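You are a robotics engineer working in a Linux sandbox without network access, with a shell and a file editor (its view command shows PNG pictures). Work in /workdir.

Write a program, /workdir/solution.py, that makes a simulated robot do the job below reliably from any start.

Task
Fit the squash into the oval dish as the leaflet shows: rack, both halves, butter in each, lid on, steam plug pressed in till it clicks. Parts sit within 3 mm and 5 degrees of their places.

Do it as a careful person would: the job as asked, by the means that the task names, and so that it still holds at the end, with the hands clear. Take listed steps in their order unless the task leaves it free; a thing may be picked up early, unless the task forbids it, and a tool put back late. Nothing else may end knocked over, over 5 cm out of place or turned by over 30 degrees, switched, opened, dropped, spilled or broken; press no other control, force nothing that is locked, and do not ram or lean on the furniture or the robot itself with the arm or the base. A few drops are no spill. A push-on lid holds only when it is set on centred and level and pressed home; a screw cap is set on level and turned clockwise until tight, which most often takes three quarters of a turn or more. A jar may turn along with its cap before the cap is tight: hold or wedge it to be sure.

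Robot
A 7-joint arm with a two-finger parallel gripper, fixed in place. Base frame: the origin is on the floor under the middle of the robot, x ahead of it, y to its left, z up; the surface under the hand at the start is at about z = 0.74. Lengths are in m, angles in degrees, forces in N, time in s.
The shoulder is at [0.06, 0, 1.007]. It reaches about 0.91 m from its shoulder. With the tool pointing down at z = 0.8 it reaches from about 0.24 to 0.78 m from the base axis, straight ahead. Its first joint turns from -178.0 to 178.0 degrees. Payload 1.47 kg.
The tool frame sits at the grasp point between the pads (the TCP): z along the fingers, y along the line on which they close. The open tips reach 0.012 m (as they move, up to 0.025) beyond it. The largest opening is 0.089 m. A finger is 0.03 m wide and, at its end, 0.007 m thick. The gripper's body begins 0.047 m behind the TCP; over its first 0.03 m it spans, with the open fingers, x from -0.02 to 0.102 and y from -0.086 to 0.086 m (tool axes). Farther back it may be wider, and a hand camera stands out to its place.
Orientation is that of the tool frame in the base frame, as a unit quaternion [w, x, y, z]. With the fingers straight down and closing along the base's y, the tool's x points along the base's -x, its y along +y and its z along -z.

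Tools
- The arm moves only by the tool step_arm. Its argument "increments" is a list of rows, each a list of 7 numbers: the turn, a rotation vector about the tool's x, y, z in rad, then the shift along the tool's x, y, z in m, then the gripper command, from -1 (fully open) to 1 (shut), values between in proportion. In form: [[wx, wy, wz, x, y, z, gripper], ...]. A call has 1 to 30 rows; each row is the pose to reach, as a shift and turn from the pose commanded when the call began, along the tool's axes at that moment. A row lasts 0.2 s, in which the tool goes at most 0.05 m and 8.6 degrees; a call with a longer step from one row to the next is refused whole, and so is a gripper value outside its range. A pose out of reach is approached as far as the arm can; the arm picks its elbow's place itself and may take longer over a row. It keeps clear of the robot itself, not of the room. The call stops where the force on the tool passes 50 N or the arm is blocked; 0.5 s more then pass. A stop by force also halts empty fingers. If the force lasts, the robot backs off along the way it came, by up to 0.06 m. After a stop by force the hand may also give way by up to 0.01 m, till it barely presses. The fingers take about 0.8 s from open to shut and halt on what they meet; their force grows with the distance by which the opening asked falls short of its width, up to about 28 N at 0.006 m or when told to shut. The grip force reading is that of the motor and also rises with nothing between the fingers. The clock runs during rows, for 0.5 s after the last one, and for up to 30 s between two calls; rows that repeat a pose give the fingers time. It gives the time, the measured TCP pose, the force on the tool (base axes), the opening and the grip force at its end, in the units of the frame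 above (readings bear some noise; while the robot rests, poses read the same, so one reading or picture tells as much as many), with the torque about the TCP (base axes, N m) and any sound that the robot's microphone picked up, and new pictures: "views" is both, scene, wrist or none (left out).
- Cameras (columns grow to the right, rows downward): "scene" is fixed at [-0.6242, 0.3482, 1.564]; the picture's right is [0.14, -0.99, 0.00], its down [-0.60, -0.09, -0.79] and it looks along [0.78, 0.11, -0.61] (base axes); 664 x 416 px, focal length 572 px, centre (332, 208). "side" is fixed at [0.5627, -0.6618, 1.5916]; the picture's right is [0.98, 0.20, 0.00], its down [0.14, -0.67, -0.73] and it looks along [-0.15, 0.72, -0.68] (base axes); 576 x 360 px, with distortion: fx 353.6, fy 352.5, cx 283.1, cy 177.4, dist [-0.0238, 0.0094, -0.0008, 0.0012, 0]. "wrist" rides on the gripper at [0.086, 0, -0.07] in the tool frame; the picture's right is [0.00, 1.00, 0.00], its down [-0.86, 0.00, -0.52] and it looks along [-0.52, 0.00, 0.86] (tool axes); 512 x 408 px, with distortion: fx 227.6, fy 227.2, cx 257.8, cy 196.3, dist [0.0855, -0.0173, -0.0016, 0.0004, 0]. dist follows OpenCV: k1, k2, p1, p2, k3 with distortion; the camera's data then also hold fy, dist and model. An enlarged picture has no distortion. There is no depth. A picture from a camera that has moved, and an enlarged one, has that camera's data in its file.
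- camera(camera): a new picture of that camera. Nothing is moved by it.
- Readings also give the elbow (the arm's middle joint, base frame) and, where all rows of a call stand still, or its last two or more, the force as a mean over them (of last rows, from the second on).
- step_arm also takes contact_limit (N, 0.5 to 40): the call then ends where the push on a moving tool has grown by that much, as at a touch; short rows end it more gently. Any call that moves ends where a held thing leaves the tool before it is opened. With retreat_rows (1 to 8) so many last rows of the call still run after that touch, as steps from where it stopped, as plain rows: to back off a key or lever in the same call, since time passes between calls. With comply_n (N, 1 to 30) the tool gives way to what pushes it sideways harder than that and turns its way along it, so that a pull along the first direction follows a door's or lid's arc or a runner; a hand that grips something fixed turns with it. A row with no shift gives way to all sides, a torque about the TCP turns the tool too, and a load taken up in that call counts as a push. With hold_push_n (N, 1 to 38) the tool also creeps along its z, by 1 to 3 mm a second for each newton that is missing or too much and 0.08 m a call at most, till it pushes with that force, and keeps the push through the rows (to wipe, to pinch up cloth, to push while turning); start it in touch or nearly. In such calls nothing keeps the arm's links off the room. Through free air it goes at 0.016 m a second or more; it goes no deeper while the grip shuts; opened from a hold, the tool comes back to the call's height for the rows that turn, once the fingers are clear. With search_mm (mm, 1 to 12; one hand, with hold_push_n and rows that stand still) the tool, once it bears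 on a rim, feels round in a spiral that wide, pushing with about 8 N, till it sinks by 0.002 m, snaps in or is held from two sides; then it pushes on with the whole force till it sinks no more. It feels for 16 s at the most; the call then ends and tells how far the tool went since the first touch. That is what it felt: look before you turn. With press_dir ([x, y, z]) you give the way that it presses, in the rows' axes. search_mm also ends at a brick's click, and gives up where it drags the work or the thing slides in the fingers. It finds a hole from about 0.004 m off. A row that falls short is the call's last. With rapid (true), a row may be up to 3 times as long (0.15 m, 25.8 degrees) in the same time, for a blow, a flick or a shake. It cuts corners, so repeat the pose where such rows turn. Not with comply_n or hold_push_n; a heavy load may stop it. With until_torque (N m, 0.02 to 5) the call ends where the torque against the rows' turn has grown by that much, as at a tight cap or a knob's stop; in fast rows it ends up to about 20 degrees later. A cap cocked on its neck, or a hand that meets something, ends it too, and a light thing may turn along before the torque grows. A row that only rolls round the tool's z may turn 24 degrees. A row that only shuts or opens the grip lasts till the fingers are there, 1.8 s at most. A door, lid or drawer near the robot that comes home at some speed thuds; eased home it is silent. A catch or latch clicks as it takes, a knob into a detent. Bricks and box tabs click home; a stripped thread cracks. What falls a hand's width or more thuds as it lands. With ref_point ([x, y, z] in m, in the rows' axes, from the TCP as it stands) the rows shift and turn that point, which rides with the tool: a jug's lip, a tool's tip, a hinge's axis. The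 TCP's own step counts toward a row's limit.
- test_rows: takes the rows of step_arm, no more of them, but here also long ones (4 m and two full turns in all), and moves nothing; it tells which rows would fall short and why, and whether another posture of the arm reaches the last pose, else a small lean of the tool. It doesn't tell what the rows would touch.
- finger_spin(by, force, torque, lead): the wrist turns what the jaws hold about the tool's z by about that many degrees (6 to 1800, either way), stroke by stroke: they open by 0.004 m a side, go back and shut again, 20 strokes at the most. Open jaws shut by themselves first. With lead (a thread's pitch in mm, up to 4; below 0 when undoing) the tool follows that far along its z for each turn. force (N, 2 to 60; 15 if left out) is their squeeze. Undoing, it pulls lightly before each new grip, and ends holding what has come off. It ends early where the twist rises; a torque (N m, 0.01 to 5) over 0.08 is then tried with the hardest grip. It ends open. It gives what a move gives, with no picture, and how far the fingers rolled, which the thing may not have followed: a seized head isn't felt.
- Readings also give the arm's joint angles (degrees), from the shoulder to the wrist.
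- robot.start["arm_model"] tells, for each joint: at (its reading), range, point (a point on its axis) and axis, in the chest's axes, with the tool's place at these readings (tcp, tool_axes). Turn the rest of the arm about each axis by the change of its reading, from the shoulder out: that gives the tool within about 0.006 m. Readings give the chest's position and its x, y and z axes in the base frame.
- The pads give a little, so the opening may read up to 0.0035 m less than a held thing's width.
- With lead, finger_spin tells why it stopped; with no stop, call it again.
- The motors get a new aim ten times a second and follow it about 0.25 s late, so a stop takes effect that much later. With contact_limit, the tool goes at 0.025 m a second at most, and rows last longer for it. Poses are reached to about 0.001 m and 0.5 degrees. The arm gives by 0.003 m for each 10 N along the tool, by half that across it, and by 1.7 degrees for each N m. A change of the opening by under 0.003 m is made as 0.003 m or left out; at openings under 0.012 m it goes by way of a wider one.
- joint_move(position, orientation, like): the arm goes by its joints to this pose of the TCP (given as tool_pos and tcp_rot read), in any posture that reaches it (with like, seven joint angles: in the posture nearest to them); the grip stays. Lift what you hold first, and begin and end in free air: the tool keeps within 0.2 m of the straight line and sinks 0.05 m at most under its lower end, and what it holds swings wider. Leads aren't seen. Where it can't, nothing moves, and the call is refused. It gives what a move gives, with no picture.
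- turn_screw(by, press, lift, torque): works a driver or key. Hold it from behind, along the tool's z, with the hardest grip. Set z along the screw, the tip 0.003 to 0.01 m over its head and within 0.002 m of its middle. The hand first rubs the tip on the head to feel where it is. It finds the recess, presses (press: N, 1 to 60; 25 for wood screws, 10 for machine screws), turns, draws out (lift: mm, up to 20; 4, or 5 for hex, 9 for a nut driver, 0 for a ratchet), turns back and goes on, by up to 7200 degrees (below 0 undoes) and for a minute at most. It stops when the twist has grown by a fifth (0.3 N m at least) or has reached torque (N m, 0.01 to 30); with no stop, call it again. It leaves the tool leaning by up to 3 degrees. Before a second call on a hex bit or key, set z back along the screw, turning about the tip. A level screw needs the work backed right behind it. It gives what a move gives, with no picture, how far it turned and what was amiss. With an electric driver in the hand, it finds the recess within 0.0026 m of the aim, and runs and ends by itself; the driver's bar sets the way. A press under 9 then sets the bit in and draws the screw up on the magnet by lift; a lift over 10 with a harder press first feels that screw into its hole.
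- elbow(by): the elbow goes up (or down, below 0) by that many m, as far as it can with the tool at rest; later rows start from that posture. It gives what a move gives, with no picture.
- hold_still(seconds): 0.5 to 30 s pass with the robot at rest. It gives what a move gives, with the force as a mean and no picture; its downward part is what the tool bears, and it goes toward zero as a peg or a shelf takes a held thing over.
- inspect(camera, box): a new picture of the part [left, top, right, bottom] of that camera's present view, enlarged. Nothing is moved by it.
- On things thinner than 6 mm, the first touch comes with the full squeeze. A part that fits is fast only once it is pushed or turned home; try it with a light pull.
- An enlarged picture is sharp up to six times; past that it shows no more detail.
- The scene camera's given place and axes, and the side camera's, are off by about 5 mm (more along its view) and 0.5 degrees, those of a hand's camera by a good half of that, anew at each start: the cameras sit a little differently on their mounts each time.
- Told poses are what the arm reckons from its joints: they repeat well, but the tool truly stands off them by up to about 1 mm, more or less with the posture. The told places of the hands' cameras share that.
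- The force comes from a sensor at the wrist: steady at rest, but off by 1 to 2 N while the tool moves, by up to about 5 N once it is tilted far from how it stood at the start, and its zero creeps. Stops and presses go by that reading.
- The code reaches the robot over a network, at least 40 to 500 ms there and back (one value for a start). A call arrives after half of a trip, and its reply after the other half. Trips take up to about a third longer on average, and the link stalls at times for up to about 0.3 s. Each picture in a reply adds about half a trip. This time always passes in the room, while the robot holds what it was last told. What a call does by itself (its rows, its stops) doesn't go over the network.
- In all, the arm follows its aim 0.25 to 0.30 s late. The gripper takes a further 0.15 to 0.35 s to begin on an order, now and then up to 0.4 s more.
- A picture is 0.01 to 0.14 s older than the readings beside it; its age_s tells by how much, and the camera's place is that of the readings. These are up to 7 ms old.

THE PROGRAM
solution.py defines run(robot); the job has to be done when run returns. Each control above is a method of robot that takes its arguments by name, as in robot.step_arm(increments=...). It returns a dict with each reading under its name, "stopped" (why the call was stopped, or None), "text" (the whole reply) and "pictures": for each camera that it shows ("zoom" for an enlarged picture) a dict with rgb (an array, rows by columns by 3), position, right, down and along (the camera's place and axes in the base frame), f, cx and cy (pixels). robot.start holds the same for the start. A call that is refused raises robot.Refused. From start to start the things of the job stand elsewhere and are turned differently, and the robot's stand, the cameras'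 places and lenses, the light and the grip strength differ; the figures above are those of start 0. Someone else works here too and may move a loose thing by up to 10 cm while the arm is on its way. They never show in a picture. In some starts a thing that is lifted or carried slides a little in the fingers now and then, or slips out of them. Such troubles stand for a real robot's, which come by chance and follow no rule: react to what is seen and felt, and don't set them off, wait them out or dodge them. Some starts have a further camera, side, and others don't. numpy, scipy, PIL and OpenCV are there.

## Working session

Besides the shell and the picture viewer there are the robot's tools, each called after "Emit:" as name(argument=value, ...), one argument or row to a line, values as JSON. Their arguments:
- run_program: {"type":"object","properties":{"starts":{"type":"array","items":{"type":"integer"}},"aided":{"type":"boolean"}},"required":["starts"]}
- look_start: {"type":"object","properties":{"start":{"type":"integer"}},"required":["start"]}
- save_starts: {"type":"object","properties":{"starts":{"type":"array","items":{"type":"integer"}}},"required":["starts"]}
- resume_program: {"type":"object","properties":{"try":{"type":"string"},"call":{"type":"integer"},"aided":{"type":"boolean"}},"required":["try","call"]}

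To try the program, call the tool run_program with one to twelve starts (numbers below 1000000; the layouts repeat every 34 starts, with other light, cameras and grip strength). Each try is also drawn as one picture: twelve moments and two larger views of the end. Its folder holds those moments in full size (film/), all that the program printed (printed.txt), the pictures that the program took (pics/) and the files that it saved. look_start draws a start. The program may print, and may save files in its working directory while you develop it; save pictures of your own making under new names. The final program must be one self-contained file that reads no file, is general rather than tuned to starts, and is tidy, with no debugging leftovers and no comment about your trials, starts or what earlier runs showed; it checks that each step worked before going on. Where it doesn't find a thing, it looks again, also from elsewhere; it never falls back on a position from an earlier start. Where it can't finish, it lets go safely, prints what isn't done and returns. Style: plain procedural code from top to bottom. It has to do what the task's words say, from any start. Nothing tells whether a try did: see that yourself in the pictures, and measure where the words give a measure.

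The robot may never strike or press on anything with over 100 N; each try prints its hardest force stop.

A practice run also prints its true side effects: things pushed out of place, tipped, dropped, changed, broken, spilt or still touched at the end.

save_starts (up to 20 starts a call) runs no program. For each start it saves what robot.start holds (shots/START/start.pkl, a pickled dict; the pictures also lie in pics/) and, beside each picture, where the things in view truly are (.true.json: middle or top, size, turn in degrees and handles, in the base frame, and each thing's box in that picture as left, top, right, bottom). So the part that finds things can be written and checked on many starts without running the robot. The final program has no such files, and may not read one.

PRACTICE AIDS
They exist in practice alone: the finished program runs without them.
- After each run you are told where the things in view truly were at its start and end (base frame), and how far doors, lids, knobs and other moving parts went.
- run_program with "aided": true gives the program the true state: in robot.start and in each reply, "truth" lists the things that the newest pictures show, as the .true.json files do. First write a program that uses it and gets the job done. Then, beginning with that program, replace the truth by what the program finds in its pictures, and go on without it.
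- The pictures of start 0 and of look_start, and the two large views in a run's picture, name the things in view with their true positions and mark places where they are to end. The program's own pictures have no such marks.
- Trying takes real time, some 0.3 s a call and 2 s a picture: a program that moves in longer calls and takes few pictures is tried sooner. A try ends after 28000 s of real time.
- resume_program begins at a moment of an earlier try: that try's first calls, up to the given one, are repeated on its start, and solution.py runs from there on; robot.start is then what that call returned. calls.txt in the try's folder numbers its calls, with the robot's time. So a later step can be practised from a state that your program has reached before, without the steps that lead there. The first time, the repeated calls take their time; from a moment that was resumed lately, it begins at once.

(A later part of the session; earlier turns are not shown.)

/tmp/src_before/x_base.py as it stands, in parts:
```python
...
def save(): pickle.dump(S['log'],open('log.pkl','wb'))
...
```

```bash
cd /workdir && md5sum solution.py dev/final_v1.py && ls -d runs/026* && ls runs/026_start235 && for d in runs/026_start*; do echo "== $d"; cat $d/printed.txt | tail -5; wc -l $d/calls.txt; done; head -30 runs/026_start235/calls.txt
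```

```text
0a3455744f3cbeb2b23c465c876f97f3  solution.py
0a3455744f3cbeb2b23c465c876f97f3  dev/final_v1.py
runs/026_start224
runs/026_start225
runs/026_start226
runs/026_start227
runs/026_start228
runs/026_start229
runs/026_start230
runs/026_start231
runs/026_start232
runs/026_start233
runs/026_start234
runs/026_start235
calls.txt
film
film.png
pics
printed.txt
solution.py
== runs/026_start224
Done: rack, halves, butter and lid are in place, and the plug has clicked.
278 runs/026_start224/calls.txt
== runs/026_start225
Done: rack, halves, butter and lid are in place, and the plug has clicked.
279 runs/026_start225/calls.txt
== runs/026_start226
Done: rack, halves, butter and lid are in place, and the plug has clicked.
310 runs/026_start226/calls.txt
== runs/026_start227
Done: rack, halves, butter and lid are in place, and the plug has clicked.
255 runs/026_start227/calls.txt
== runs/026_start228
Done: rack, halves, butter and lid are in place, and the plug has clicked.
311 runs/026_start228/calls.txt
== runs/026_start229
Done: rack, halves, butter and lid are in place, and the plug has clicked.
253 runs/026_start229/calls.txt
== runs/026_start230
Done: rack, halves, butter and lid are in place, and the plug has clicked.
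310 runs/026_start230/calls.txt
== runs/026_start231
Done: rack, halves, butter and lid are in place, and the plug has clicked.
271 runs/026_start231/calls.txt
== runs/026_start232
Done: rack, halves, butter and lid are in place, and the plug has clicked.
309 runs/026_start232/calls.txt
== runs/026_start233
Done: rack, halves, butter and lid are in place, and the plug has clicked.
250 runs/026_start233/calls.txt
== runs/026_start234
Done: rack, halves, butter and lid are in place, and the plug has clicked.
280 runs/026_start234/calls.txt
== runs/026_start235
Done: rack, halves, butter and lid are in place, and the plug has clicked.
328 runs/026_start235/calls.txt
1 1.4 s step_arm
2 5.3 s joint_move
3 7.4 s step_arm
4 7.8 s camera
5 11.5 s step_arm
6 11.8 s camera
7 15.6 s step_arm
8 16.1 s camera
9 19.1 s step_arm
10 19.5 s camera
11 22.6 s step_arm
12 25.0 s step_arm
13 25.4 s camera
14 33.2 s step_arm
15 33.6 s camera
16 37.9 s step_arm
17 38.2 s camera
18 40.5 s step_arm
19 40.9 s camera
20 43.0 s step_arm
21 43.5 s camera
22 47.8 s step_arm
23 48.1 s camera
24 49.9 s step_arm
25 51.9 s joint_move
26 55.5 s step_arm
27 55.9 s camera
28 59.1 s step_arm
29 61.9 s step_arm
30 62.3 s inspect
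```

```bash
cd /workdir && grep -n "truth\|open(\|pickle\|imwrite\|\.save(\|print(" solution.py; grep -n "^def " solution.py
```

```text
396:def footprint(name, lie, cell):
423:        scores = np.array([cv2.filter2D(above, -1, footprint(name, lie, cell),
1424:        print(f"Not done: {', '.join(undone)} ({trouble}).")
1426:        print("Done: rack, halves, butter and lid are in place, and the plug has clicked.")
44:def shift(x=0.0, y=0.0, z=0.0):
50:def turn(x=0.0, y=0.0, z=0.0):
57:def turn_vector(pose):
61:def moved_to(pose, point):
65:def nudged(pose, change):
70:def apply(pose, points):
74:def between(first, second):
79:def distance(first, second):
83:def angle(first, second):
87:def swing(start, end):
94:def tilt(pose, axis=UP):
98:def tipped_like(goal, pose):
103:def wrap(degrees):
107:def bearing(point):
111:def outward(point):
115:def on_table(degrees, radius):
119:def pointing_down(heading):
126:def oval(a, b, z, count=120, power=2.6):
134:def lathe(profile, count=60):
139:def lattice(xs, ys, zs):
143:def on_leaflet(across, up):
213:def kind(name):
217:def part(name):
221:def middle(name, pose):
225:def likest(name, goal, pose):
232:def squared(name, pose):
242:def tip_reach(gap):
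247:def hand_boxes(gap):
264:def arm_pose(model, joints):
277:def lean_and_roll(tool):
284:def arm_joints(model, tool, spare=0.003):
305:def camera_pose(picture):
312:def make_view(picture, correction, gains):
323:def colour_gains(view):
331:def project(view, points):
344:def sample(image, pixels, outside=0.0):
350:def coloured(view, colour):
358:def hide(view, points):
365:def hide_hand(view, tool, gap):
371:def evidence(view, colour):
376:def plane_pixels(view, frame, cells, cell):
396:def footprint(name, lie, cell):
407:def guesses(view, name, near, radius):
437:def outline(view, name, pose, count=100):
462:def match_edges(view, mask, name, pose, span):
486:def edge_misses(edges, pose):
492:def fit(views, name, start, span, doubt, pivot=None):
532:def fit_glass(view, pose):
552:def fit_hole(view, lid):
568:def fit_held(view, name, expected, tool):
583:def sightings(view, name, near, radius):
597:def match_holes(view, rack):
615:def fit_mount(shots, rack):
635:def fit_leaflet(views, places, ahead):
668:def obstacles(job, but=()):
674:def clearance(tool, gap, points):
682:def hand_points(tool, gap):
689:def awkwardness(job, tool, gap, points):
704:def out_of_sight(job, tool, point):
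710:def raised(job, tool, room=0.016):
726:def take_readings(job, reply):
735:def follow(job, poses, **limits):
750:def line(start, end, step):
762:def slide(job, tool, step=0.005, limit=5):
767:def rise(job):
772:def move_joints(job, tool):
786:def unwind(job):
799:def travel(job, tool):
816:def set_opening(job, opening):
822:def take_posture(job):
832:def look(job, at=None):
850:def look_at(job, name, pose):
854:def go_to_see(job, point, away, roll=0, lean=25):
868:def place_for(job, name):
880:def in_dish(job, pose):
885:def rested(job, name, pose, eye):
899:def measure(job, views, name, start, span):
919:def notice(job, sights, name, radius):
941:def survey(job, names):
960:def glance(job, name):
975:def locate(job, name):
993:def calibrate(job):
1023:def grip(gaps, point, depth, heading, pitch, roll=0, cost=0.0, twist=0):
1067:def failures(job, tool):
1072:def easiest(job, name, pose, way, gap):
1089:def plan_move(job, name, start, goal, grips):
1108:def close_on(job, name, plan):
1120:def take(job, name, plan, overview):
1159:def check_hold(job):
1175:def let_go(job):
1182:def tool_for(job, goal):
1188:def carry(job, goal):
1203:def clicked(job):
1207:def press_down(job, depth, force, step):
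1226:def set_down(job, goal):
1247:def goal_as_seen(job, goal):
1262:def move_part(job, name, plan, overview):
1277:def put_back(job):
1287:def plan_detour(job, name, goal):
1310:def check_dish(job):
1331:def in_place(job, name, tolerance):
1337:def fit_part(job, name, tolerance):
1357:def press_plug(job):
1369:def assemble(job):
1404:def run(robot):
```

```bash
cd /workdir && sed -n 1100,1426p solution.py; awk '{print $4}' runs/026_start235/calls.txt | sort | uniq -c; ls runs/026_start235/pics | head -20; ls runs/026_start235/pics | wc -l; cat $(ls runs/026_start235/pics/*.json | sed -n 20p)
```

```text
        if cost < least and all(arm_joints(job["model"], shift(z=0.08) @ tool) is not None
                                for tool in line(pick, put, 0.05)[9:-9:6]):
            least, plan = cost, dict(way, take=pick, put=put, goal=goal, cost=cost)
    return plan


# ---------------------------------------------------------------- taking and putting

def close_on(job, name, plan):
    """Shut the fingers on the part; where they don't halt at its width, open them again."""
    set_opening(job, plan["shut"])
    if abs(job["gap"] - plan["width"]) > 0.004:
        set_opening(job, plan["wide"])
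        return False
    job["handled"].add(name)
    job.update({"held": name, "grip": plan, "as seen": shift(),
                "in hand": between(job["tool"], job["places"][name])})
    return True


def take(job, name, plan, overview):
    """Grip the part, checking on the way down that it is still there; True once it is held.

    The overview tells best where the part was, the close views how the grip has moved it.
    A part behind the dish's wall is taken by the overview and by touch alone.
    """
    pose, tool = job["places"][name], plan["take"]
    job["opening"] = plan["wide"]
    if not travel(job, tool):
        return False
    if out_of_sight(job, tool, middle(name, pose)):
        return slide(job, tool, limit=4) and close_on(job, name, plan)
    for height in (0.035, 0):
        slide(job, shift(z=height) @ tool, limit=4)
        arrived = distance(shift(z=height) @ tool, job["tool"]) < 0.003
        view = look_at(job, name, pose)
        seen, share = measure(job, [overview, view], name, pose, 0.003)
        if not arrived or share < FITS or distance(seen, pose) > 0.012:
            return False
        pose, tool = seen, seen @ between(pose, tool)
    before = fit([view], name, pose, 0.002, GRIPPED)[0]
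    bias = (middle(name, before) - middle(name, job["places"][name]))[:2]
    if name == "plug" or np.linalg.norm(bias) > 0.003:
        bias *= 0
    tool[2, 3] = max(tool[2, 3], job["tool"][2, 3])
    centred = distance(tool, job["tool"]) < 0.0012 or slide(job, tool, 0.002, 4)
    if not centred or not close_on(job, name, plan):
        return False
    view = look_at(job, name, pose)
    seen, share = fit([view], name, pose, 0.002, GRIPPED)
    if share < FITS:
        let_go(job)
        return False
    pose = job["places"][name] = shift(*-bias) @ seen
    job["in hand"] = between(job["tool"], pose)
    job["as seen"] = between(pose, fit_held(view, name, seen, job["tool"])[0])
    return True


def check_hold(job):
    """Measure the part in the hand, since it may slide; False where it doesn't show there."""
    name, tool, way = job["held"], job["tool"], job["grip"]
    if job["gap"] < max(way["width"] - 0.006, way["shut"] + 0.0003):
        let_go(job)
        job["places"][name][2, 3] = TABLE
        return False
    expected = tool @ job["in hand"] @ job["as seen"]
    if out_of_sight(job, tool, middle(name, expected)):
        return True
    seen, share = fit_held(look_at(job, name, expected), name, expected, tool)
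    if share > FITS and (distance(seen, expected) > 0.0012 or angle(seen, expected) > 1.5):
        job["in hand"] = between(tool, seen) @ np.linalg.inv(job["as seen"])
    return share > FITS


def let_go(job):
    job["places"][job["held"]] = job["tool"] @ job["in hand"]
    job["held"] = None
    set_opening(job, job["grip"]["loose"])
    rise(job)


def tool_for(job, goal):
    """The tool pose that brings the held part to the goal."""
    planned = job["grip"]["put"] @ job["in hand"]
    return likest(job["held"], goal, planned) @ np.linalg.inv(job["in hand"])


def carry(job, goal):
    """Bring the held part over the goal; False where it is lost or doesn't get there."""
    risen = rise(job)
    if not check_hold(job) or not risen:
        return False
    arrived = travel(job, tool_for(job, goal))
    if not check_hold(job) or not arrived:
        return False
    if job["held"] == "lid":    # its round knob doesn't show whether it has turned in the fingers
        seen, contrast = fit_glass(look(job), job["tool"] @ job["in hand"])
        if contrast > STANDS_OUT:
            job["in hand"] = between(job["tool"], seen)
    return True


def clicked(job):
    return "snap" in job["heard"] or "click" in job["heard"]


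def press_down(job, depth, force, step):
    """Go down in small steps that give way to side forces; True once the depth is reached.

    At the force, or at a click, the hand eases off instead.
    """
    unloaded, floor, pressed = job["force"], job["tool"][2, 3] - depth + 0.0015, np.zeros(3)
    job["heard"] = ""
    slide(job, shift(z=-depth) @ job["tool"], 0.001, 2.5)
    while job["tool"][2, 3] > floor:
        push = job["force"] - unloaded
        move = np.append(np.clip(0.0004 * push[:2], -step, step), -step)
        if (clicked(job) or push[2] > force or pressed[2] < -0.045
                or not follow(job, [shift(*move) @ job["tool"]] * 3)):
            follow(job, line(job["tool"], shift(*-pressed) @ job["tool"], 0.005))
            return False
        pressed += move
    return True


def set_down(job, goal):
    """Lower the held part to the goal; False where it is lost or meets something too early."""
    for offset in [shift()] + FEELING.get(job["held"], []) * in_dish(job, goal):
        arrived = slide(job, shift(z=0.012) @ tool_for(job, goal @ offset), limit=4)
        if not check_hold(job) or not arrived:
            return False
        tool = tool_for(job, goal @ offset)
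        if distance(shift(z=0.012) @ tool, job["tool"]) > 0.001:
            slide(job, shift(z=0.012) @ tool, 0.002, 4)
        for limit in (2.5, 4):
            slide(job, shift(z=-0.001) @ tool, 0.001, limit)
            short = job["tool"][2, 3] - tool[2, 3]
            if short < 0.0025:
                return True
        if (job["held"] == "rack" and short < 0.007
                or job["held"] == "plug" and press_down(job, short, 6, 0.0008)):
            return True
        follow(job, [shift(z=0.012) @ tool] * 2)
    return False


def goal_as_seen(job, goal):
    """The goal after a last look at what the held part goes into; None where that has moved."""
    if not in_dish(job, goal):
        return goal
    if job["held"] == "plug":
        lid = job["places"]["lid"]
        seen, contrast = fit_hole(look_at(job, "lid", lid), lid)
        return seen @ between(lid, goal) if contrast > STANDS_OUT else None
    view = look(job)
    hide(view, apply(job["tool"] @ job["in hand"], np.vstack(part(job["held"])["hulls"])))
    rim = project(view, apply(job["places"]["dish"], oval(137, 85, 74)))[0]
    bare = sample(evidence(view, TABLE_COLOUR), rim[None]) > 0.5
    return goal if bare.mean() < 0.1 else None


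def move_part(job, name, plan, overview):
    """Take the part to the plan's goal; where that is blocked or gone, put it back."""
    if not take(job, name, plan, overview):
        job["failed"].append(plan["take"])
        return False
    goal = goal_as_seen(job, plan["goal"]) if carry(job, plan["goal"]) else None
    arrived = goal is not None and set_down(job, goal)
    if job["held"] and not arrived:
        job["failed"].append(plan["put"])
        put_back(job)
    if job["held"]:
        let_go(job)
    return arrived


def put_back(job):
    """Lower the held part until it touches, where it was taken from if the hand gets there."""
    job["grip"]["put"] = job["grip"]["take"]
    tool = tool_for(job, job["places"][job["held"]])
    if not travel(job, tool):
        tool = shift(z=tool[2, 3] - job["tool"][2, 3]) @ job["tool"]
    if slide(job, shift(z=0.012) @ tool, limit=4):
        slide(job, shift(z=-0.001) @ tool, 0.001, 2.5)


def plan_detour(job, name, goal):
    """A plan to lay the part on a free spot of the table from which it goes best to the goal."""
    shape, others = part(name), obstacles(job, but=[name])
    lies = [job["first seen"][name]]
    if shape["round"]:
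        spots = [pose[:3, 3] for owner, pose in job["first seen"].items()
                 if owner == name or kind(owner) in ("rack", "half", "lid")]
        lies = [shift(*spot[:2], TABLE) @ turn(z=bearing(spot) + side) @ shape["rests"][0]
                for spot in spots for side in (130, 180, 230)]
    onward = [(plan_move(job, name, lie, goal, GRIPS[kind(name)]), lie) for lie in lies
              if cdist(apply(lie, shape["body"])[:, :2], others[:, :2]).min() > 0.008]
    onward = sorted((option for option in onward if option[0]), key=lambda other: other[0]["cost"])
    for drop in (0, 0.007):
        for _, lie in onward:
            plan = plan_move(job, name, job["places"][name], shift(z=drop) @ lie,
                             TURNING_GRIPS.get(kind(name), GRIPS[kind(name)]))
            if plan:
                return plan
    return None


# ---------------------------------------------------------------- the job

def check_dish(job):
    """Measure the dish anew; what is in it has gone along with it.

    The lid hides the dish's rim: a covered dish is followed by the butter, or else by the knob.
    """
    places = job["places"]
    last = {name: pose for name, pose in places.items() if in_dish(job, pose)}
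    if locate(job, "lid" if "lid" in last else "dish") is None:
        return False
    if "lid" in last:
        knob = (places["lid"] - last.pop("lid"))[:2, 3] * ("lid" in job["done"])
        sights = [(name, *glance(job, name)) for name in last if kind(name) == "butter"]
        shifts = [(pose - last[name])[:2, 3] for name, _, pose, share in sights
                  if share > FITS_WELL]
        moved = shift(*np.mean(shifts or [knob], axis=0))
    else:
        moved = likest("dish", places["dish"], last["dish"]) @ np.linalg.inv(last["dish"])
    places.update({name: moved @ pose for name, pose in last.items()})
    return True


def in_place(job, name, tolerance):
    pose = job["places"][name]
    goal = likest(name, place_for(job, name), pose)
    return distance(pose, goal) < tolerance and angle(pose, goal) < 3.5


def fit_part(job, name, tolerance):
    """Bring the part to its place and see it there; False where that can't be done."""
    placings = 0
    overview = locate(job, name)
    for _ in range(ATTEMPTS):
        if overview is None or in_place(job, name, tolerance if placings < 2 else FAIR):
            break
        pose = job["places"][name]
        goal = shift(z=PLUG_DROP * (name == "plug")) @ place_for(job, name)
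        direct = plan_move(job, name, pose, goal, GRIPS[kind(name)])
        plan = direct or plan_detour(job, name, goal)
        if plan is None:
            break
        if move_part(job, name, plan, overview) and direct:
            placings += 1
            job["places"][name] = likest(name, place_for(job, name), job["places"][name])
        overview = locate(job, name) if check_dish(job) else None
    return overview is not None and in_place(job, name, FAIR)


def press_plug(job):
    """Press on the plug's head with shut fingers; True once it has clicked."""
    way = grip((0, 0, 0, 0), (0, 0, 15), 0, 0, 0)
    tool, _ = easiest(job, "plug", job["places"]["plug"], way, 0)
    job["opening"] = 0
    if tool is None or not travel(job, tool) or not slide(job, shift(z=0.008) @ tool):
        return False
    press_down(job, 0.018, 42, 0.002)
    rise(job)
    return clicked(job)


def assemble(job):
    """Do the steps in their order; gives what went wrong, or None."""
    take_posture(job)
    go_to_see(job, on_table(job["ahead"], 0.58), 0.42)
    job["gains"] = colour_gains(look(job))
    survey(job, ["dish", "rack", "half 1", "half 2", "leaflet",
                 "butter 1", "butter 2", "lid", "plug", "stand"])
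    for name in ("dish", "rack"):
        if name not in job["places"]:
            return f"the {name} was not found"
    if not calibrate(job):
        return "the hand camera could not be checked on the rack"
    if not check_dish(job):
        return "the dish was not found"
    for name in PLACES:
        if name == "lid":
            for earlier in job["done"][1:]:
                if not fit_part(job, earlier, FAIR):
                    job["done"].remove(earlier)
                    return f"{earlier} has left its place"
        if not fit_part(job, name, CLOSE[kind(name)]):
            return f"{name} could not be brought to its place"
        job["done"].append(name)
    for _ in range(3):
        has_clicked = press_plug(job)
        for name in ("lid", "plug"):
            if not fit_part(job, name, FAIR):
                job["done"].remove(name)
                return f"the {name} has left its place"
        if has_clicked:
            job["done"].append("click")
            return None
    return "the plug did not click"


def run(robot):
    pictures = robot.start["pictures"]
    scene = camera_pose(pictures["scene"])
    table_middle = scene[:3, 3] + scene[:3, 2] * (TABLE - scene[2, 3]) / scene[2, 2]
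    job = {"robot": robot, "model": robot.start["arm_model"], "ahead": bearing(table_middle),
           "lens": pictures["wrist"], "correction": shift(), "gains": np.ones(3),
           "opening": WIDE_OPEN, "heard": "", "places": {}, "first seen": {}, "held": None,
           "handled": set(), "failed": [], "done": []}
    take_readings(job, robot.start)
    job["camera"] = between(job["tool"], camera_pose(pictures["wrist"]))
    try:
        trouble = assemble(job)
    except robot.Refused as refusal:
        trouble = f"a call was refused: {refusal}"
    if job["held"]:
        slide(job, shift(z=TABLE - job["tool"][2, 3]) @ job["tool"], 0.002, 3)
        let_go(job)
    follow(job, line(job["tool"], shift(z=0.05) @ raised(job, job["tool"]), 0.02))
    if trouble:
        undone = [step for step in [*PLACES, "click"] if step not in job["done"]]
        print(f"Not done: {', '.join(undone)} ({trouble}).")
    else:
        print("Done: rack, halves, butter and lid are in place, and the plug has clicked.")
     40 camera
     80 inspect
      9 joint_move
    199 step_arm
000_scene.json
000_scene.png
000_side.json
000_side.png
000_wrist.json
000_wrist.png
005_wrist.json
005_wrist.png
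008_wrist.json
008_wrist.png
010_wrist.json
010_wrist.png
013_wrist.json
013_wrist.png
017_wrist.json
017_wrist.png
020_wrist.json
020_wrist.png
022_wrist.json
022_wrist.png
246
{"position": [0.7596, 0.0604, 0.9546], "right": [-0.5117, -0.8592, 0.0017], "down": [-0.7369, 0.4398, 0.5135], "along": [-0.4419, 0.2616, -0.8581], "f": 227.6, "cx": 257.8, "cy": 196.3, "fy": 227.2, "dist": [0.0855, -0.0173, -0.0016, 0.0004, 0], "model": "radial", "age_s": 0.091}
```

View /workdir/runs/026_start235/film.png

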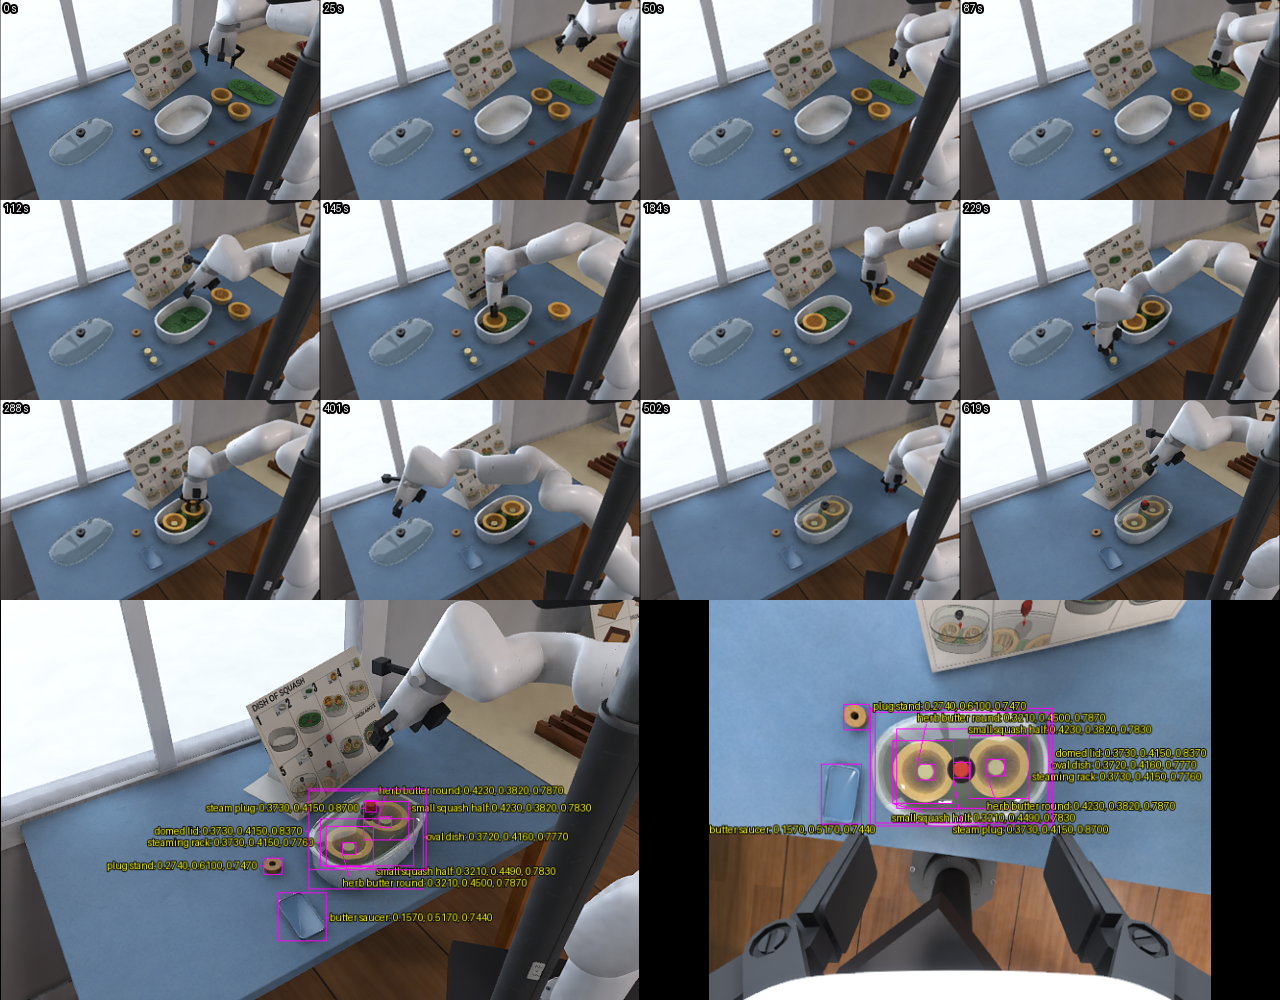

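```bash
cd /workdir && mkdir -p /tmp/sheets && python3 - <<'E'
import glob, os
from PIL import Image, ImageDraw
for d in sorted(glob.glob('runs/026_start*')):
    fs = sorted(glob.glob(d+'/pics/*zoom*.png'))
    w,h,c=128,112,12
    rows=(len(fs)+c-1)//c
    S=Image.new('RGB',(w*c,h*rows))
    for i,f in enumerate(fs):
        im=Image.open(f).convert('RGB').resize((w,h))
        dr=ImageDraw.Draw(im); dr.rectangle([0,0,22,11],fill='black'); dr.text((1,0),os.path.basename(f)[:3],fill='white')
        S.paste(im,(w*(i%c),h*(i//c)))
    S.save('/tmp/sheets/'+d[-3:]+'.png'); print(d,len(fs))
E
```

```text
runs/026_start224 79
runs/026_start225 77
runs/026_start226 89
runs/026_start227 69
runs/026_start228 87
runs/026_start229 69
runs/026_start230 87
runs/026_start231 76
runs/026_start232 89
runs/026_start233 69
runs/026_start234 79
runs/026_start235 80
```

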